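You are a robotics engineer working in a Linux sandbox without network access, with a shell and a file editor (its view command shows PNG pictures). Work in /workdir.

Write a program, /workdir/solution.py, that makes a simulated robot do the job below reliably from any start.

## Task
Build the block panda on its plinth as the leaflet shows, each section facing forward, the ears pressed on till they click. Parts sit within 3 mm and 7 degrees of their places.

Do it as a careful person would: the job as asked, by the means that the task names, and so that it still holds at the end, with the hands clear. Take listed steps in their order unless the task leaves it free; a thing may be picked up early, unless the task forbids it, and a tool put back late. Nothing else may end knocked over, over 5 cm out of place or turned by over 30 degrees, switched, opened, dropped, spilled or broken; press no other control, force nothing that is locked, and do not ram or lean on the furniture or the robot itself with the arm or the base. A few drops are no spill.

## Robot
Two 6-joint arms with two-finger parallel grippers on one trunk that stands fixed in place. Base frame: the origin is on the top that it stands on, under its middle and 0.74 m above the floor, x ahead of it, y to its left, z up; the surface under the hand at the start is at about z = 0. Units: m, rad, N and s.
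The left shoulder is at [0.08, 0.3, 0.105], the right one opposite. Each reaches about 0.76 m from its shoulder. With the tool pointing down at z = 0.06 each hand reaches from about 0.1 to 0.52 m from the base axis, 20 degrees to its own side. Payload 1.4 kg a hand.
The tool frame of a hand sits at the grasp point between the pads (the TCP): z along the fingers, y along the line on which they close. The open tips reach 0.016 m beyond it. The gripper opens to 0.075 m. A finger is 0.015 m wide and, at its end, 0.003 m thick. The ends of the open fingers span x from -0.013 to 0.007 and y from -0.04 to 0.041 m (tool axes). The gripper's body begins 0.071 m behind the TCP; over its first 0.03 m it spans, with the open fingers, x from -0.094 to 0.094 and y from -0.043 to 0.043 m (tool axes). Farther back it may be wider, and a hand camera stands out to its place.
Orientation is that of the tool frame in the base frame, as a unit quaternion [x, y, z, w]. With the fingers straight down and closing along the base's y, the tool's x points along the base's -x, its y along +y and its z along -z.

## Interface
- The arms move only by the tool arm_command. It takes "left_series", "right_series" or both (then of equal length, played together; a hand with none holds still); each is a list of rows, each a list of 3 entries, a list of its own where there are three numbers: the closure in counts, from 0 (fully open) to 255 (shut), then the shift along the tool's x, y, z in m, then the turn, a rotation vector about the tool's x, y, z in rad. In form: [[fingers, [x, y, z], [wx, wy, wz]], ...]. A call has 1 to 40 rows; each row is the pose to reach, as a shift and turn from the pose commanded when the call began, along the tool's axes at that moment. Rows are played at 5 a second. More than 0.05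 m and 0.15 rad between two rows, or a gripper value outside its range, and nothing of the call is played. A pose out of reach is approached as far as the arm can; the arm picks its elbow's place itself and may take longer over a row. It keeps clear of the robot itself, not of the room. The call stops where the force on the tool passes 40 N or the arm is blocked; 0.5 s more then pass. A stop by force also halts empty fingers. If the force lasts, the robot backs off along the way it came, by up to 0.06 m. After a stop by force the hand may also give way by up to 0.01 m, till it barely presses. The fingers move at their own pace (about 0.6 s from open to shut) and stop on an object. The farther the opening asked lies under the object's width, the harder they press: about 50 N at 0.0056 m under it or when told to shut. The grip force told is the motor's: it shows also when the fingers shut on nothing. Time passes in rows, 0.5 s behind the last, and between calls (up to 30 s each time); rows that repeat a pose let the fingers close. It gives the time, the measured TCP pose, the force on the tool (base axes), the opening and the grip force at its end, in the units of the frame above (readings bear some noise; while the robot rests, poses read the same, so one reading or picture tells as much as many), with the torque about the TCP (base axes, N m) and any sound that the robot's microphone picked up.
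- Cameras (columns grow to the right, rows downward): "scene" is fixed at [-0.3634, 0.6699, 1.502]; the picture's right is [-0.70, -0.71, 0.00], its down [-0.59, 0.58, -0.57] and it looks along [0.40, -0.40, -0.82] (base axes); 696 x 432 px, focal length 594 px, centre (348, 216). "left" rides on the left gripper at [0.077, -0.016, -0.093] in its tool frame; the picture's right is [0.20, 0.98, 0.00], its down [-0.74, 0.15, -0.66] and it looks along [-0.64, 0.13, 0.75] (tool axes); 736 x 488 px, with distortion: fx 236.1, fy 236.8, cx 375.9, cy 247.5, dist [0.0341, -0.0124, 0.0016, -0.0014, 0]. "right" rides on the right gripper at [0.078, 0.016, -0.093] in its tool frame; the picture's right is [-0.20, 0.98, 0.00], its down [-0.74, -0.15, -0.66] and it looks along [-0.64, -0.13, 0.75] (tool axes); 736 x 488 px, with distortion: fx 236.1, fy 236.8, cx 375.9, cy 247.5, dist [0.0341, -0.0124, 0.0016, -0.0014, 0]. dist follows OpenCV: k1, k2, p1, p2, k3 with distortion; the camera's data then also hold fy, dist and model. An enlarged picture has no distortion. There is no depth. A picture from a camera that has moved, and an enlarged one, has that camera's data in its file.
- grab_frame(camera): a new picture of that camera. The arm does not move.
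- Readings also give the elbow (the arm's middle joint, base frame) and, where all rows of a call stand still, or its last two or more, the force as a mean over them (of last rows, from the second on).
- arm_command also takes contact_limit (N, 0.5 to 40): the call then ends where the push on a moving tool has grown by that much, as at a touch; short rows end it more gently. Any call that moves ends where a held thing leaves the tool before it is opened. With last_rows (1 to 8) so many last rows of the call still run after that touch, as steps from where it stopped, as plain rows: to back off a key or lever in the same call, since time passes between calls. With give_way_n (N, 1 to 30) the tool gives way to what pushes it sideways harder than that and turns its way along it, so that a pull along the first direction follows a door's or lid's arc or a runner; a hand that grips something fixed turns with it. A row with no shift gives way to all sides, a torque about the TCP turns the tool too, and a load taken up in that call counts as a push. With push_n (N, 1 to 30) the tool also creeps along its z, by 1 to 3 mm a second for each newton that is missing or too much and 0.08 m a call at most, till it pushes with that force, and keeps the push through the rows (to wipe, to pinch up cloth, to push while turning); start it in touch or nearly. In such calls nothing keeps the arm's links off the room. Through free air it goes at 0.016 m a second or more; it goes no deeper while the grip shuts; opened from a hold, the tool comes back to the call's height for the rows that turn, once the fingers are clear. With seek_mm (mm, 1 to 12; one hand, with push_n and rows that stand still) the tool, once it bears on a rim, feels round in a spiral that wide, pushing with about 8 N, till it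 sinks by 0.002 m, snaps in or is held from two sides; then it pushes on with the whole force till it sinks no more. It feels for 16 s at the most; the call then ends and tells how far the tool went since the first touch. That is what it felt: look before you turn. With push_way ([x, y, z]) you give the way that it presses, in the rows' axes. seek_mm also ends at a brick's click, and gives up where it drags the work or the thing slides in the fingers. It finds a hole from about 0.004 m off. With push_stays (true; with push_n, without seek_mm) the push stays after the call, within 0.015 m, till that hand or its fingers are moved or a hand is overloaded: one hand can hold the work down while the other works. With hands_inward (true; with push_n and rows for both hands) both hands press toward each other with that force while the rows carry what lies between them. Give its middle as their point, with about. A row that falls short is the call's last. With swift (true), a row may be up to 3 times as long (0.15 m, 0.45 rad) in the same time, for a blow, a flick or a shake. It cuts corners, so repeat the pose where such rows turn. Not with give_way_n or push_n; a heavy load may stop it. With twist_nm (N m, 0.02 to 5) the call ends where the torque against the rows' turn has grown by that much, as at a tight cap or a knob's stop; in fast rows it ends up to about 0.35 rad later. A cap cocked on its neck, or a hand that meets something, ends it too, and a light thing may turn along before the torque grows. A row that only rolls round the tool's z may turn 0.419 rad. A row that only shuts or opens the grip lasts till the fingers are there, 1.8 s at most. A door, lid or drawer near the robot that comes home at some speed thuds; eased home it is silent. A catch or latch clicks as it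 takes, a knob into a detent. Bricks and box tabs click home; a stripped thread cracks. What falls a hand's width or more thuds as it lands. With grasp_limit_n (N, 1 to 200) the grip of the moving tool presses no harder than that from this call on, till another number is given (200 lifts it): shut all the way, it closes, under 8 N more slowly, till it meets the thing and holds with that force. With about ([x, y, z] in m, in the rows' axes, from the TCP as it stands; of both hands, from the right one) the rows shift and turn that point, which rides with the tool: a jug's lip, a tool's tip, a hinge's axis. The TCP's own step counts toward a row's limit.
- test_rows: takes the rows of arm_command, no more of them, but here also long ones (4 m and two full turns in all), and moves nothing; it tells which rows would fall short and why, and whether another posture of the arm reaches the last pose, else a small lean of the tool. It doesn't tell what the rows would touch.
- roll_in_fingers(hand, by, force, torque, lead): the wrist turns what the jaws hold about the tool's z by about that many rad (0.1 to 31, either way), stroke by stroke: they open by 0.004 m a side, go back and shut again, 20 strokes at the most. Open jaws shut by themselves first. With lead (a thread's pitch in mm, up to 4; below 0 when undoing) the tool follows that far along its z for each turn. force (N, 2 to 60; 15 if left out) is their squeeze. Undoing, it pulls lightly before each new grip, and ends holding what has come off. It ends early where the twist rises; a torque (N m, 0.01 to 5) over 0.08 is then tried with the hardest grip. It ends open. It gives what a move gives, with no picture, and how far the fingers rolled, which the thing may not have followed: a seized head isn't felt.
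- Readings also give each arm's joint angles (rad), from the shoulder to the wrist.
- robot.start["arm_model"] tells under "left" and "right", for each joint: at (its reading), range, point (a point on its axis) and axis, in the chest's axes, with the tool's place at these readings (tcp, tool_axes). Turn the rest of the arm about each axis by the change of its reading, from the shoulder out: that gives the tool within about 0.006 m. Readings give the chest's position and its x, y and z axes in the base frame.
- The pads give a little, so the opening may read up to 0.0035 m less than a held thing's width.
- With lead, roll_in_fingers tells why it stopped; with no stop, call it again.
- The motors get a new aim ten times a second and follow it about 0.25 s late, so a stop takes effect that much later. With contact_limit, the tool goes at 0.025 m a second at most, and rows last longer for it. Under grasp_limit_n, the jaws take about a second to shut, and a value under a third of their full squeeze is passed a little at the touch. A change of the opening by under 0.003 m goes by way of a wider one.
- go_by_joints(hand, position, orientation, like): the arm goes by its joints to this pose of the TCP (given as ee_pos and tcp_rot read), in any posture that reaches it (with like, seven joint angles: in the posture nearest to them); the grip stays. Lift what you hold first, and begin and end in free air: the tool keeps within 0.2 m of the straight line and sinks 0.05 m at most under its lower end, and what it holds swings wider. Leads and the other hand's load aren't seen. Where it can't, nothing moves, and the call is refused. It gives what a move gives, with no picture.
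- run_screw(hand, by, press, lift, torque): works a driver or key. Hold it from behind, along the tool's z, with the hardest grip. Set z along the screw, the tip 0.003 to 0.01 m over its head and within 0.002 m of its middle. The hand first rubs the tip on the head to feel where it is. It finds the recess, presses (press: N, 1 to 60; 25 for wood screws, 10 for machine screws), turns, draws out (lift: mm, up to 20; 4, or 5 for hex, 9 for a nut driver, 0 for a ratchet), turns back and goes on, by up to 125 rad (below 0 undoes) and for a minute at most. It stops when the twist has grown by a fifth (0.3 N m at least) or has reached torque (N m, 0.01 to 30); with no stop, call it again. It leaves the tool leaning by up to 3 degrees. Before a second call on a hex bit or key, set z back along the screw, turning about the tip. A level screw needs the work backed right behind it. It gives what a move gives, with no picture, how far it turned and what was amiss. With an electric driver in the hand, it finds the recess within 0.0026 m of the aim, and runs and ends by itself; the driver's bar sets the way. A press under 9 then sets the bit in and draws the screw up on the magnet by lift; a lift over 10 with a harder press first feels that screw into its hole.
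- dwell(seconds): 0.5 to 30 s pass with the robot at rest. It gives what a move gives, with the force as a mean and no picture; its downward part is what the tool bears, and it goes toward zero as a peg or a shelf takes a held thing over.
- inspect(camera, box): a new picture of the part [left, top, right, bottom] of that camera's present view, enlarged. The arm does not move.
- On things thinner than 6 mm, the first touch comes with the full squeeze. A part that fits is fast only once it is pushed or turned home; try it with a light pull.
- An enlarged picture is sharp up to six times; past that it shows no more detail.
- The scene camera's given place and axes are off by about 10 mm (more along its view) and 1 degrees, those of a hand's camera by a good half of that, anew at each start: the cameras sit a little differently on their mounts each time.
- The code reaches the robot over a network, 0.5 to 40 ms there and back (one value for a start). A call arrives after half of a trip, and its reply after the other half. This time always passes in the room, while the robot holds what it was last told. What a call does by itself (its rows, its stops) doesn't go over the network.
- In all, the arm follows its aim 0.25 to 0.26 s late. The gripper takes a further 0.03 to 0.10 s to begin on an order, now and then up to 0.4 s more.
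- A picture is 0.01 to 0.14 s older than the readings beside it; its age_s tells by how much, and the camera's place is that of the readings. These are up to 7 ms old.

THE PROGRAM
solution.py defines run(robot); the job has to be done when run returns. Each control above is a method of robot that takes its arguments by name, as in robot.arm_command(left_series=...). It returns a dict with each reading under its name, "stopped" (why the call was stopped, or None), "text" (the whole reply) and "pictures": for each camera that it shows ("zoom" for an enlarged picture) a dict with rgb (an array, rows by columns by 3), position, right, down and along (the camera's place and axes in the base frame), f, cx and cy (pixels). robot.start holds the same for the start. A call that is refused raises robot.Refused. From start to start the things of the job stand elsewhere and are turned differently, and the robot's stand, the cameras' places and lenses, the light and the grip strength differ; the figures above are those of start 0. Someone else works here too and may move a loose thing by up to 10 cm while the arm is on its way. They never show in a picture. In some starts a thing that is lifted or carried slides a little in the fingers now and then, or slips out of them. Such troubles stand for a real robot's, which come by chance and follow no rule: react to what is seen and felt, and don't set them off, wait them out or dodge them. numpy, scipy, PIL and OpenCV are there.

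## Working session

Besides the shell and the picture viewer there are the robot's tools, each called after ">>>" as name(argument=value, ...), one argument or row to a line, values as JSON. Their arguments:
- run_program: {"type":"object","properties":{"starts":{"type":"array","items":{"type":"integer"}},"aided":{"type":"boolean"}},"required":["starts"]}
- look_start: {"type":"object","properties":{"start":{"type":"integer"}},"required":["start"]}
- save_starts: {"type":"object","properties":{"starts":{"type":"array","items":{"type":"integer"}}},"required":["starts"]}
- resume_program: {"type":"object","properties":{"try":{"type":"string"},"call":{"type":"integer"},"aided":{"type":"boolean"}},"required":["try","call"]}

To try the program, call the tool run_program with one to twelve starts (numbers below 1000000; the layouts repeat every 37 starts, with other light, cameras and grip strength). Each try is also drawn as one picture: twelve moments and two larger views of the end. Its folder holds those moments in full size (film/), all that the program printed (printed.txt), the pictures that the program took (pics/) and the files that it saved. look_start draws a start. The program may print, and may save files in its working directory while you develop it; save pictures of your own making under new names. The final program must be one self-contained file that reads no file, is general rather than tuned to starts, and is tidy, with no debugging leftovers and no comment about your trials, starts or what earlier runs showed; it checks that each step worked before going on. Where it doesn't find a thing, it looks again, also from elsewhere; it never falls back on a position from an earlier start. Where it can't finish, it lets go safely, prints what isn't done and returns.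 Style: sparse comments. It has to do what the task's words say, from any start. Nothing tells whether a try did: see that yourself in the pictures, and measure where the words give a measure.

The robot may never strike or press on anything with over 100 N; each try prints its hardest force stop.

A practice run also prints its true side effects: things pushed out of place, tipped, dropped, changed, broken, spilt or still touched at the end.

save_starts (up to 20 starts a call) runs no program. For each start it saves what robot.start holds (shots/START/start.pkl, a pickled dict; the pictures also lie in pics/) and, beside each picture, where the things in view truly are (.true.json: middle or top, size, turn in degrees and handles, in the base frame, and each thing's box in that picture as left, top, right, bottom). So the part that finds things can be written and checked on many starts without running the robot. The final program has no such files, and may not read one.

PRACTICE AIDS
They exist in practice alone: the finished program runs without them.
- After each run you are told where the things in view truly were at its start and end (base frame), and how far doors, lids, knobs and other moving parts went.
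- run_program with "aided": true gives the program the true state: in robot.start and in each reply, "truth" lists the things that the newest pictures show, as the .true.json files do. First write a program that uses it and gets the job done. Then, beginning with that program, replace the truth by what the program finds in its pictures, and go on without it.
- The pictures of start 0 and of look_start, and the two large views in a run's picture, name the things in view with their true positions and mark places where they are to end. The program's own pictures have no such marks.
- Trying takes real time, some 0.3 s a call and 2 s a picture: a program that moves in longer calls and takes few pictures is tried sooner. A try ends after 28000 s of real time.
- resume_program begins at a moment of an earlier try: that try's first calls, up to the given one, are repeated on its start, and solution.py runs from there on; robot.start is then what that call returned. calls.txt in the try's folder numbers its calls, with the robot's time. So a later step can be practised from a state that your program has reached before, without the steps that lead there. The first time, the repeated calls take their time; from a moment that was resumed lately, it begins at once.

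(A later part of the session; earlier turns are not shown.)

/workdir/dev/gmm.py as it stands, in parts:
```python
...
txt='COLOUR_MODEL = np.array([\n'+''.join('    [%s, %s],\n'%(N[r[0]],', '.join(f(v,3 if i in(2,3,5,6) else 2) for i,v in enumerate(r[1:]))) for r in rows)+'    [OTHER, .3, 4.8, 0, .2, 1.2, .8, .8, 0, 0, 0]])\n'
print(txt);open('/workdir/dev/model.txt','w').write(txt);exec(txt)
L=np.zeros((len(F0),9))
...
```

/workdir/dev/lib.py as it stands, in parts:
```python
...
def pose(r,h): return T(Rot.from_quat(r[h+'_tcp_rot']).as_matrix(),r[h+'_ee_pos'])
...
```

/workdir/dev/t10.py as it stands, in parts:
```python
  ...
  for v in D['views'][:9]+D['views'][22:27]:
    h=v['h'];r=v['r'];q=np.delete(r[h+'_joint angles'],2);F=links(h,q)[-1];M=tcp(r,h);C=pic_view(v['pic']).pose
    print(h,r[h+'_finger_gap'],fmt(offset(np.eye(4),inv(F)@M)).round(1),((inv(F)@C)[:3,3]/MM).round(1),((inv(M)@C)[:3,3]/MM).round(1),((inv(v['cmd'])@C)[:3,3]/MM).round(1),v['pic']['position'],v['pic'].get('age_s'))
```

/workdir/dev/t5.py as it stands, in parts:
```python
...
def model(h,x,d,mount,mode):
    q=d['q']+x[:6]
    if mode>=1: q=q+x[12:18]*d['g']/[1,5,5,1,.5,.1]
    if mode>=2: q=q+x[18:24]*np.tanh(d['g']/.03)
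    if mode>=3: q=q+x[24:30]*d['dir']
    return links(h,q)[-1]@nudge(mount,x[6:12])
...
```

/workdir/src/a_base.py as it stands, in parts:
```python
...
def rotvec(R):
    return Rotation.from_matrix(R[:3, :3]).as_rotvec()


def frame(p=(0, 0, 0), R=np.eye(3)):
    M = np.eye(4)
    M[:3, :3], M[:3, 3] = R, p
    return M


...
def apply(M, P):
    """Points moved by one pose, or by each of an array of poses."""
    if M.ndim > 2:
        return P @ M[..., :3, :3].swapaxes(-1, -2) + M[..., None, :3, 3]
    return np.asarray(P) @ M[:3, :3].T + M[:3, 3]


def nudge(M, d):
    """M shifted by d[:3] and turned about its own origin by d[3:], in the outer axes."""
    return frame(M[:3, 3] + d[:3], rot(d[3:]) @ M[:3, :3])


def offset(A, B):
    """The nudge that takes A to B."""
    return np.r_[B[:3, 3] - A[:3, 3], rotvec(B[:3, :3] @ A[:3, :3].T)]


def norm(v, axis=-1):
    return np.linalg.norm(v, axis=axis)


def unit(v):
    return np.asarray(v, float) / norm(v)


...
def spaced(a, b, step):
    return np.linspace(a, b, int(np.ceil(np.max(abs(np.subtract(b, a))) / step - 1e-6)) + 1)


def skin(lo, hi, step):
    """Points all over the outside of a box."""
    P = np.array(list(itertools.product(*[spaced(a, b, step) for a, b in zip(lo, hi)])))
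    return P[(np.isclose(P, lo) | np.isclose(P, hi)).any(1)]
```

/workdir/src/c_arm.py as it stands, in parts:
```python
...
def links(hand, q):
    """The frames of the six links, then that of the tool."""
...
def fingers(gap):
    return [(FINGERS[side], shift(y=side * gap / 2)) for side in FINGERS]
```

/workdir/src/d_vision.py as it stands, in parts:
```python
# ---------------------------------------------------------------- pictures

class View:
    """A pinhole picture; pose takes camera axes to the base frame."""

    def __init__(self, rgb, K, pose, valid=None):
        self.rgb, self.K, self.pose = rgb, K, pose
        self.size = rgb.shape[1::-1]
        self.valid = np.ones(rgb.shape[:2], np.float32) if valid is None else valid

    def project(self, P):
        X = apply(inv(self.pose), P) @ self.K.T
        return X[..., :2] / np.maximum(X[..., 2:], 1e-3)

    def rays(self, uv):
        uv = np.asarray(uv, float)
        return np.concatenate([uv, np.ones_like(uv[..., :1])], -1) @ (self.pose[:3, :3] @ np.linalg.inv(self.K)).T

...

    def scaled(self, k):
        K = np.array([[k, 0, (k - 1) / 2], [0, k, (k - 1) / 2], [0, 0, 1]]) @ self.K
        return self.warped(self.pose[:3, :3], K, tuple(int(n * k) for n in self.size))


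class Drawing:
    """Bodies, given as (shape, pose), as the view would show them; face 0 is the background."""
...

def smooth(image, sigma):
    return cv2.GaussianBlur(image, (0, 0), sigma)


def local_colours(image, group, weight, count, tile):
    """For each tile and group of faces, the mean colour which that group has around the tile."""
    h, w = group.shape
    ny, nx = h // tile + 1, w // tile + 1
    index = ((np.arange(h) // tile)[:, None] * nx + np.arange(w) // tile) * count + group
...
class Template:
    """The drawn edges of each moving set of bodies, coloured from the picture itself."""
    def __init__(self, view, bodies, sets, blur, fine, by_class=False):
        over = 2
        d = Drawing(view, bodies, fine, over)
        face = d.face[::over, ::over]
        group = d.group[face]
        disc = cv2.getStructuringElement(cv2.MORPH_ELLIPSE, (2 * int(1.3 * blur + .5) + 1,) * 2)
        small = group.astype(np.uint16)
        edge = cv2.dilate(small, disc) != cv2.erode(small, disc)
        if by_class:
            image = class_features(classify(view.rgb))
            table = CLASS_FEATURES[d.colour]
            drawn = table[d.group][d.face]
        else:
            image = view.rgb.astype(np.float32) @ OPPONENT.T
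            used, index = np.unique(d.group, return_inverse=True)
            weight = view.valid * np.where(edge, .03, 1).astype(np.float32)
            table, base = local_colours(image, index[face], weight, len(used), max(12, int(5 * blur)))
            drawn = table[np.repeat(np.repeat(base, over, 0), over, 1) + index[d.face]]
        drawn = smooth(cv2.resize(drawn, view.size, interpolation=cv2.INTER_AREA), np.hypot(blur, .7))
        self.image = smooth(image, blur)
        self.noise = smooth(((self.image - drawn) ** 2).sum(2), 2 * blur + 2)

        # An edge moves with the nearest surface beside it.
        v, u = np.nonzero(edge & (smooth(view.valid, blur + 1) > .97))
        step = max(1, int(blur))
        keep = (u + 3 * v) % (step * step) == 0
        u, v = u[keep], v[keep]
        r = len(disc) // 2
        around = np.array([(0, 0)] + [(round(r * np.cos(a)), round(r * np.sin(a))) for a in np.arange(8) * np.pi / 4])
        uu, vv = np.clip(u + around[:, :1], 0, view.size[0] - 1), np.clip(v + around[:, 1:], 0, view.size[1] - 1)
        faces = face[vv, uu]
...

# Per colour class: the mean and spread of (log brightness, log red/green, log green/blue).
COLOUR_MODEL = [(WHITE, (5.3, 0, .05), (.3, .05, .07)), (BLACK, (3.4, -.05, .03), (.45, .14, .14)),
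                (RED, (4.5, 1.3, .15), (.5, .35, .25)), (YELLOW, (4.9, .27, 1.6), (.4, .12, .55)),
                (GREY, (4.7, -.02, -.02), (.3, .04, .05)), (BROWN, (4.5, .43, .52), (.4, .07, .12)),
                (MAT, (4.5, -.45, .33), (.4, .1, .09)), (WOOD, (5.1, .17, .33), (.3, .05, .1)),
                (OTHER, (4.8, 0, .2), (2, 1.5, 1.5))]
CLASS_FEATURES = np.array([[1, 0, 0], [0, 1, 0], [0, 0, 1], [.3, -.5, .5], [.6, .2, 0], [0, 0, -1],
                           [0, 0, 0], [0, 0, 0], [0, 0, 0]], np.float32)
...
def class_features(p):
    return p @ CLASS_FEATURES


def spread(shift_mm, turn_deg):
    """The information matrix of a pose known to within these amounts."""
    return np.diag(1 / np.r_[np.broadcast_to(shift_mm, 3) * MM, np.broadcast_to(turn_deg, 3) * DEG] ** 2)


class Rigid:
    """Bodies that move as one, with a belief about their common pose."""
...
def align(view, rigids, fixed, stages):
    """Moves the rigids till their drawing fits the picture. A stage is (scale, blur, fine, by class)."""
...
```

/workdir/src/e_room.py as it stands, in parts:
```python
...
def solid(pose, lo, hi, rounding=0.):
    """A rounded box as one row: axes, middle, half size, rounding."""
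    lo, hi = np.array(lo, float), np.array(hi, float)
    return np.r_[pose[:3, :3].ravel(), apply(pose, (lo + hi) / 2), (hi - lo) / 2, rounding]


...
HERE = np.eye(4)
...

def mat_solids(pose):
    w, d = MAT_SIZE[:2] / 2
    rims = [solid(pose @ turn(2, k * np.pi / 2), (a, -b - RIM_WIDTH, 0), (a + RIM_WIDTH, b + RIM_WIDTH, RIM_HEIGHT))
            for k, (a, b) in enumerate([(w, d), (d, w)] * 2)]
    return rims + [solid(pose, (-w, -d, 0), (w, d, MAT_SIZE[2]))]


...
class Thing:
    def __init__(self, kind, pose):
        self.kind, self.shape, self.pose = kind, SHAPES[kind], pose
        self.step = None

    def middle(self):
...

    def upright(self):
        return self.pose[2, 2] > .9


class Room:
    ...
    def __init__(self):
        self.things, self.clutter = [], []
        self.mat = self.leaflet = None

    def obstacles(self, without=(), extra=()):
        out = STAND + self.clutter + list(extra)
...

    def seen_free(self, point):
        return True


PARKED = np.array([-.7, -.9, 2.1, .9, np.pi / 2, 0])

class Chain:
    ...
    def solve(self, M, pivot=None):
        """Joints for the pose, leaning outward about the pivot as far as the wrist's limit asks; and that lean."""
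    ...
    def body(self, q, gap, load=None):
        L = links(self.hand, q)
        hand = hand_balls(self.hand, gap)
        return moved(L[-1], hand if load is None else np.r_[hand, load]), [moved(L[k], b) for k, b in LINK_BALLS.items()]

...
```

```bash
cd /workdir; python - <<'E'
s=open('src/d_vision.py').read()
a=s.index("# Per colour class");b=s.index("def spread(")
s=s[:a]+'''# Colour class, weight, then the means, spreads and correlations of (brightness, red over green, green over blue).
'''+open('dev/model.txt').read()+'''CLASS_FEATURES = np.array([[1, 0, 0], [0, 1, 0], [0, 0, 1], [.3, -.5, .5], [.6, .4, 0], [0, 0, -1],
                           [0, 0, 0], [0, 0, 0], [0, 0, 0]], np.float32)
# Which classes a face of each colour may show as, what with glare and reflections.
LOOKS_LIKE = np.array([[1, .08, 0, 0, .8, 0, 0, 0, .1], [.2, 1, 0, 0, .8, .05, 0, 0, .1], [.05, .05, 1, 0, .05, .1, 0, 0, .5],
                       [.05, 0, 0, 1, .05, .2, 0, .1, .5], [1, .6, .1, 0, 1, .05, 0, 0, .1], [.05, .1, 0, 0, .1, 1, 0, .05, .1]],
                      np.float32)


def colour_features(rgb):
    r, g, b = cv2.split(np.log(rgb.astype(np.float32) + 8))
    return np.stack([(r + g + b) / 3, r - g, g - b], -1)


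def quadratic_terms(x):
    return np.concatenate([x, x * x, x * np.roll(x, 1, -1), np.ones_like(x[..., :1])], -1)


def colour_weights():
    rows = []
    for _, weight, *mean, s0, s1, s2, r01, r02, r12 in COLOUR_MODEL:
        A = np.linalg.inv(np.outer([s0, s1, s2], [s0, s1, s2]) * [[1, r01, r02], [r01, 1, r12], [r02, r12, 1]])
        rows.append([*A @ mean, *-np.diag(A) / 2, -A[0, 2], -A[0, 1], -A[1, 2],
                     np.log(weight * np.linalg.det(A) ** .5) - mean @ A @ mean / 2])
    return np.float32(rows).T, np.eye(9, dtype=np.float32)[COLOUR_MODEL[:, 0].astype(int)]


COLOUR_WEIGHTS, COLOUR_CLASS = colour_weights()


def classify(rgb):
    """For each pixel, how likely each colour class is."""
    x = quadratic_terms(colour_features(rgb).reshape(-1, 3))
    p = np.exp(np.maximum(x @ COLOUR_WEIGHTS, -40)) @ COLOUR_CLASS
    return (p / p.sum(1, keepdims=True)).reshape(*rgb.shape[:2], 9)


def colour_cast(rgb):
    """The gains that give the mat and the table top their usual hues."""
    x = colour_features(smooth(rgb, 1)).reshape(-1, 3)
    shifts = [np.zeros((1, 3))]
    for usual, within in (((4.5, -.291, .305), (.5, .09, .15)), ((5.05, .129, .258), (.4, .06, .1))):
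        shifts.append((x - usual)[(abs(x - usual) < within).all(1)])
    _, red, blue = np.median(np.concatenate(shifts), 0)
    return np.exp([-red, 0, blue])


'''+s[b:]
s=s.replace("image = class_features(classify(view.rgb))","image = classify(view.rgb) @ CLASS_FEATURES")
s=s.replace('''        self.noise = smooth(((self.image - drawn) ** 2).sum(2), 2 * blur + 2)
''','''        self.noise = smooth(((self.image - drawn) ** 2).sum(2), 2 * blur + 2)
        self.drawn, self.body = drawn, d.body[face]
''')
s=s.replace('''    def scaled(self, k):''','''    def cover(self, S):
        """The pixels on which these solids show."""
        mask = np.zeros(self.valid.shape, np.uint8)
        for s in S:
            P = skin(-s[12:15], s[12:15], max(.03, s[12:15].max() / 6)) @ s[:9].reshape(3, 3).T + s[9:12]
            P = (P[:, None] + s[15] * AROUND).reshape(-1, 3)
            P = P[(P - self.pose[:3, 3]) @ self.pose[:3, 2] > .015]
            if len(P):
                cv2.fillConvexPoly(mask, cv2.convexHull(np.clip(self.project(P), -9e3, 9e3).astype(np.int32)), 1)
        return mask > 0

    def scaled(self, k):''')
s=s.replace('''class View:''','''AROUND = np.array([unit(d) for d in itertools.product((-1, 0, 1), repeat=3) if any(d)])


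class View:''')
s=s.replace('''def smooth(image, sigma):
    return cv2.GaussianBlur(image, (0, 0), sigma)
''','''def smooth(image, sigma):
    return cv2.GaussianBlur(image, (0, 0), sigma)


def grown(mask, radius):
    disc = cv2.getStructuringElement(cv2.MORPH_ELLIPSE, (2 * int(round(radius)) + 1,) * 2)
    return cv2.dilate(mask.astype(np.uint8), disc) > 0
''')
s+='''

COARSE = [(.25, 2, False, True), (.25, 1.5, False, False)]
MIDDLE = [(.5, 2, True, False), (.5, 1.5, True, False)]
FINE = [(1, 1.5, True, False), (1, 1, True, False)]


def gains(view, others=()):
    """For each pixel and paint, the evidence that it shows that paint rather than bare ground or one of the others."""
    p = classify(smooth(view.rgb, .6))
    paint = p @ LOOKS_LIKE.T
    ground = p[..., MAT] + p[..., WOOD]
    if others:
        d = Drawing(view, others, False)
        colour = d.colour[d.group[d.face]]
        for c in np.unique(colour[colour <= BROWN]):
            ground = np.where(grown(colour == c, 1), np.maximum(ground, paint[..., c] * .3), ground)
    return np.log((paint + .08) / (ground[..., None] + .08)) * view.valid[..., None]


def slide(view, gain, bodies, reach):
    """The best score of the drawn bodies within so many pixels of their place, and the shift that has it."""
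    d = Drawing(view, bodies, False)
    colour = d.colour[d.group[d.face]]
    x, y, w, h = cv2.boundingRect((colour <= BROWN).astype(np.uint8))
    if not w:
        return -np.inf, np.zeros(2)
    score = 0
    for c in np.unique(colour[colour <= BROWN]):
        field = cv2.copyMakeBorder(gain[..., c], *[reach] * 4, cv2.BORDER_CONSTANT)[y:y + h + 2 * reach, x:x + w + 2 * reach]
        score = score + cv2.matchTemplate(field, np.float32(colour[y:y + h, x:x + w] == c), cv2.TM_CCORR)
    u = np.arange(-reach, reach + 1)
    _, best, _, at = cv2.minMaxLoc(np.float32(score - .02 * np.hypot(u, u[:, None])))
    return best, np.array(at) - reach


Match = collections.namedtuple('Match', 'seen colour edges gain misfit')


def match(view, body, others=()):
    """How much of the body shows, how well its colours and edges agree with the picture, and two sums for comparing."""
    t = Template(view, [body, *others], [], 1., True)
    alone = Drawing(view, [body], False)
    inside = (t.body == 0) * view.valid
    gain = np.take_along_axis(gains(view, others), np.minimum(alone.colour[alone.group[alone.face]], BROWN)[..., None], 2)[..., 0]

    def energy(image):
        return sum((cv2.Sobel(image, cv2.CV_32F, 1 - k, k, scale=1 / 8) ** 2).sum(2) for k in (0, 1))
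    whole, left = (np.log1p(energy(image) / 2) * (smooth(view.valid, 2) > .97) for image in (t.image, t.image - t.drawn))
    near = grown(t.body == 0, 4)
    return Match(inside.sum() / ((alone.face > 0).sum() + 1), ((gain > 0) * inside).sum() / (inside.sum() + 1),
                 1 - left[near].sum() / (whole[near].sum() + 1), (gain * inside).sum(), left.sum())
'''
open('src/d_vision.py','w').write(s)
s=open('src/e_room.py').read()
s=s.replace('''        self.things, self.clutter = [], []
        self.mat = self.leaflet = None
''','''        self.things, self.clutter = [], []
        self.plinth = self.mat = self.leaflet = None
        self.floor = np.zeros(GRID.shape[:2])
''').replace('''    def seen_free(self, point):
        return True
''','''    def seen_free(self, point):
        """Whether the ground has been seen around there."""
        i, j = np.round((point[:2] - GRID[0, 0, :2]) / GRID_STEP).astype(int)
        return (self.floor[i - 8:i + 9, j - 8:j + 9] > 0).mean() > .8
''').replace('''

def mat_solids''','''GRID_STEP = 5 * MM
GRID = np.stack(np.meshgrid(spaced(-.1, .75, GRID_STEP), spaced(-.8, .85, GRID_STEP), 0, indexing='ij'), -1)[:, :, 0]


def mat_solids''',1).replace('''        self.step = None
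''','''        self.step, self.doubt, self.looks = None, 0, 0
''').replace('''    def upright(self):''','''    def body(self):
        return self.shape, self.pose

    def upright(self):''')
open('src/e_room.py','w').write(s)
E
cat > src/g_arm.py <<'E'
# ---------------------------------------------------------------- driving an arm

class Trouble(Exception):
    """A step has not worked as it should."""


class Arm(Chain):
    def __init__(self, robot, hand):
        super().__init__(hand)
        self.robot, self.counts, self.gains = robot, 0, np.ones(3)
        self.take_in(robot.start)
        picture = robot.start['pictures'][hand]
        self.K = self.view_of(picture, HERE).K
        self.size = np.array(picture['rgb'].shape[1::-1])
        axes = Rotation.from_matrix(np.c_[picture['right'], picture['down'], picture['along']]).as_matrix()
        self.mount = self.fitted_mount = inv(self.tool()) @ frame(picture['position'], axes)

    def take_in(self, reply):
        self.reply = reply
        self.reading = np.delete(reply[self.hand + '_joint angles'], 2)
        self.q, self.gap = self.reading + self.offsets, reply[self.hand + '_finger_gap']

    def camera(self, reading=None):
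        return self.tool((self.reading if reading is None else reading) + self.offsets) @ self.mount

    def play(self, path, **options):
        """Plays one row for each set of joint angles; tells why it was stopped, if it was."""
        for k in range(0, len(path), 40):
            back = inv(self.tool(self.reading))
            steps = [back @ self.tool(q - self.offsets) for q in path[k:k + 40]]
            rows = [[self.counts, M[:3, 3].tolist(), rotvec(M).tolist()] for M in steps]
            self.take_in(self.robot.arm_command(**{self.hand + '_series': rows}, **options))
            if self.reply['stopped']:
                return self.reply['stopped']
        return None

    def pass_through(self, points):
        """Goes on straight lines of the joints, easing in and out of each."""
        path = [self.q]
        for q in points:
            start = path[-1]
            poses = [self.tool(p) for p in np.linspace(start, q, 9)]
            pace = max(max(norm(d[:3]) / .045, norm(d[3:]) / .135) for d in map(offset, poses, poses[1:]))
            n = int(8 * pace) + 4
            speed = np.minimum(np.minimum(np.arange(1, n + 1), np.arange(n, 0, -1)), 2.5)
            path += [start + (q - start) * share for share in np.cumsum(speed) / speed.sum()]
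        while len(path) > 1:
            last = max(k for k in range(1, min(len(path), 41))
                       if norm(offset(self.tool(), self.tool(path[k]))[3:]) < 2.8 or k == 1)
            last = next((k - 1 for k in range(2, last) if norm(offset(self.tool(), self.tool(path[k]))[3:]) > 2.8), last)
            stopped = self.play(path[1:last + 1])
            if stopped:
                return stopped
            path = path[last:]
        return None

    def line(self, M, pivot=None, step=12 * MM, **options):
        """Goes straight to a near pose, as far as it can be reached."""
        start = self.tool()
        d = offset(start, M)
        n = int(max(norm(d[:3]) / step, norm(d[3:]) / .06)) + 1
        path = [self.solve(nudge(start, d * k / n), pivot)[0] for k in range(1, n + 1)]
        path = list(itertools.takewhile(lambda q: q is not None, path))
        if not path:
            return 'out of reach'
        return self.play(path + path[-1:], **options)

    def open_to(self, gap):
        self.counts = int(np.clip(round(255 * (1 - gap / WIDEST)), 0, 255))

    def set_fingers(self, gap):
        self.open_to(gap)
        self.play([self.q] * 3)

    def view_of(self, picture, pose):
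        K = np.array([[picture['f'], 0, picture['cx']], [0, picture.get('fy', picture['f']), picture['cy']], [0, 0, 1]])
        rgb = np.clip(picture['rgb'] * np.float32(self.gains), 0, 255)
        view = View(rgb.astype(np.float32), K, pose)
        if np.any(picture.get('dist', 0)):
            view.rgb, view.valid = (cv2.undistort(a, K, np.array(picture['dist'])) for a in (view.rgb, view.valid))
        return view

    def shoot(self, points=None):
        """A whole picture, or one enlarged around these points."""
        if points is None:
            return self.view_of(self.robot.grab_frame(camera=self.hand)['pictures'][self.hand], self.camera())
        X = apply(inv(self.camera()), points) @ self.K.T
        uv = np.clip(X[:, :2] / np.maximum(X[:, 2:], .01), 0, self.size)
        size = self.size * np.clip((np.ptp(uv, axis=0) / self.size).max(), 1 / 6, .9)
        corner = np.clip((uv.min(0) + uv.max(0) - size) / 2, 0, self.size - size)
        reply = self.robot.inspect(camera=self.hand, box=[int(v) for v in (*corner, *corner + size)])
        return self.view_of(reply['pictures']['zoom'], self.camera())

    def hide_hand(self, view, bodies=()):
        """Masks what the hand hides."""
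        tool = view.pose @ inv(self.mount)
        d = Drawing(view, [(s, tool @ M) for s, M in fingers(self.gap)] + list(bodies), False)
        hidden = np.isin(d.body, (0, 1))[d.face] | view.cover([solid(tool, (-.094, -.052, -.1), (.008, .052, -.062))])
        view.valid = view.valid * ~grown(hidden, view.K[0, 0] * .014)
        return view

    def find_mount(self, views):
        """Where the camera truly sits, from the open fingers in pictures with different backgrounds."""
        view = View(np.max([v.rgb for v in views], 0), views[0].K, self.mount)
        tips = np.array([0, 0, .016])
        small = view.scaled(.25)
        dark = np.float32(np.clip(4.45 - colour_features(small.rgb)[..., 0], -.4, .4))[..., None] * np.ones(6, np.float32)
        way = unit(tips - self.mount[:3, 3])
        trials = []
        for depth in (-.012, -.006, 0, .006, .012):
            score, uv = slide(small, dark, [(s, frame(way * depth) @ M) for s, M in fingers(self.gap)], 22)
            ray = unit(small.rays(small.project(tips) + uv))
            trials.append((score, self.mount[:3, 3] + ray * (norm(tips - self.mount[:3, 3]) + depth)))
        hand = Rigid(frame(max(trials, key=lambda t: t[0])[1]), [(s, frame(-tips) @ M) for s, M in fingers(self.gap)],
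                     spread(6, .4))
        view.valid[int(view.project([.006, 0, -.028])[1]):] = 0
        align(view, [hand], [], [(k, blur, False, False) for k, blur in
                                 ((.25, 2), (.25, 2), (.25, 1.5), (.5, 2), (.5, 1.5), (1, 1.5), (1, 1))])
        self.mount = self.fitted_mount = frame(tips) @ inv(hand.pose) @ self.mount


Sighting = collections.namedtuple('Sighting', 'arm reading thing relative weight')
JOINT_AXES = [(2, -1), (1, 0), (1, 0), (1, 0), (0, 1), (2, 1)]


def cross_matrix(v):
    return np.cross(np.eye(3), v)


def sighting(arm, thing, rigid, camera):
    """A thing's pose as seen from the camera, weighted by the fit and by how loosely the arm holds its pose."""
    lever = np.block([[np.eye(3), -cross_matrix(rigid.pose[:3, 3] - camera[:3, 3])], [np.zeros((3, 3)), np.eye(3)]])
    variance = 4 * np.linalg.inv(rigid.seen + spread(30, 10)) + lever @ np.linalg.inv(spread(1.5, .3)) @ lever.T
    return Sighting(arm, arm.reading, thing, inv(camera) @ rigid.pose, np.linalg.inv(variance))


def calibrate(arms, sightings, level_of):
    """Finds the joints' zero offsets and the things' poses that agree best with all sightings."""
    things = list(dict.fromkeys(s.thing for s in sightings))
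    n = 12 * len(arms)
    for _ in range(5):
        H, g = np.zeros((n + 6 * len(things),) * 2), np.zeros(n + 6 * len(things))

        def add(columns, J, weight, error, robust=True):
            if robust:
                weight = weight / (1 + error @ weight @ error / 20)
            H[np.ix_(columns, columns)] += J.T @ weight @ J
            g[columns] -= J.T @ weight @ error

        for k, arm in enumerate(arms):
            add(12 * k + np.arange(6), np.eye(6), np.eye(6) / (2.5 * DEG) ** 2, arm.offsets, False)
            add(12 * k + np.arange(6, 12), np.eye(6), spread(.6, .6), offset(HERE, arm.mount @ inv(arm.fitted_mount)), False)
        for k, thing in enumerate(things):
            level, doubt = level_of(thing)
            error = [0, 0, thing.pose[2, 3] - level, *np.cross([0, 0, 1], thing.pose[:3, 2])]
            add(n + 6 * k + np.arange(6), np.eye(6), spread([1e4, 1e4, doubt], [.5, .5, 1e4]) * thing.upright(), np.array(error))
        for s in sightings:
            L = links(s.arm.hand, s.reading + s.arm.offsets)
            seen = L[-1] @ s.arm.mount @ s.relative
            axes = [M[:3, a] * (sign * SIDE[s.arm.hand] or 1) for M, (a, sign) in zip(L, JOINT_AXES)] + list(L[-1][:3, :3].T)
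            turns = [np.r_[np.cross(a, seen[:3, 3] - M[:3, 3]), a] for a, M in zip(axes, L + [L[-1]] * 2)]
            J = np.c_[np.array(turns[:6]).T, np.r_[L[-1][:3, :3], np.zeros((3, 3))], np.array(turns[6:]).T, -np.eye(6)]
            add(np.r_[12 * arms.index(s.arm) + np.arange(12), n + 6 * things.index(s.thing) + np.arange(6)],
                J, s.weight, offset(s.thing.pose, seen))
        step = np.linalg.solve(H, g)
        for arm, d in zip(arms, step[:n].reshape(-1, 12)):
            arm.offsets = arm.offsets + d[:6]
            arm.mount, arm.q = nudge(HERE, d[6:]) @ arm.mount, arm.reading + arm.offsets
        for thing, d in zip(things, step[n:].reshape(-1, 6)):
            thing.pose = nudge(thing.pose, d)
E
```

```text
(no output)
```

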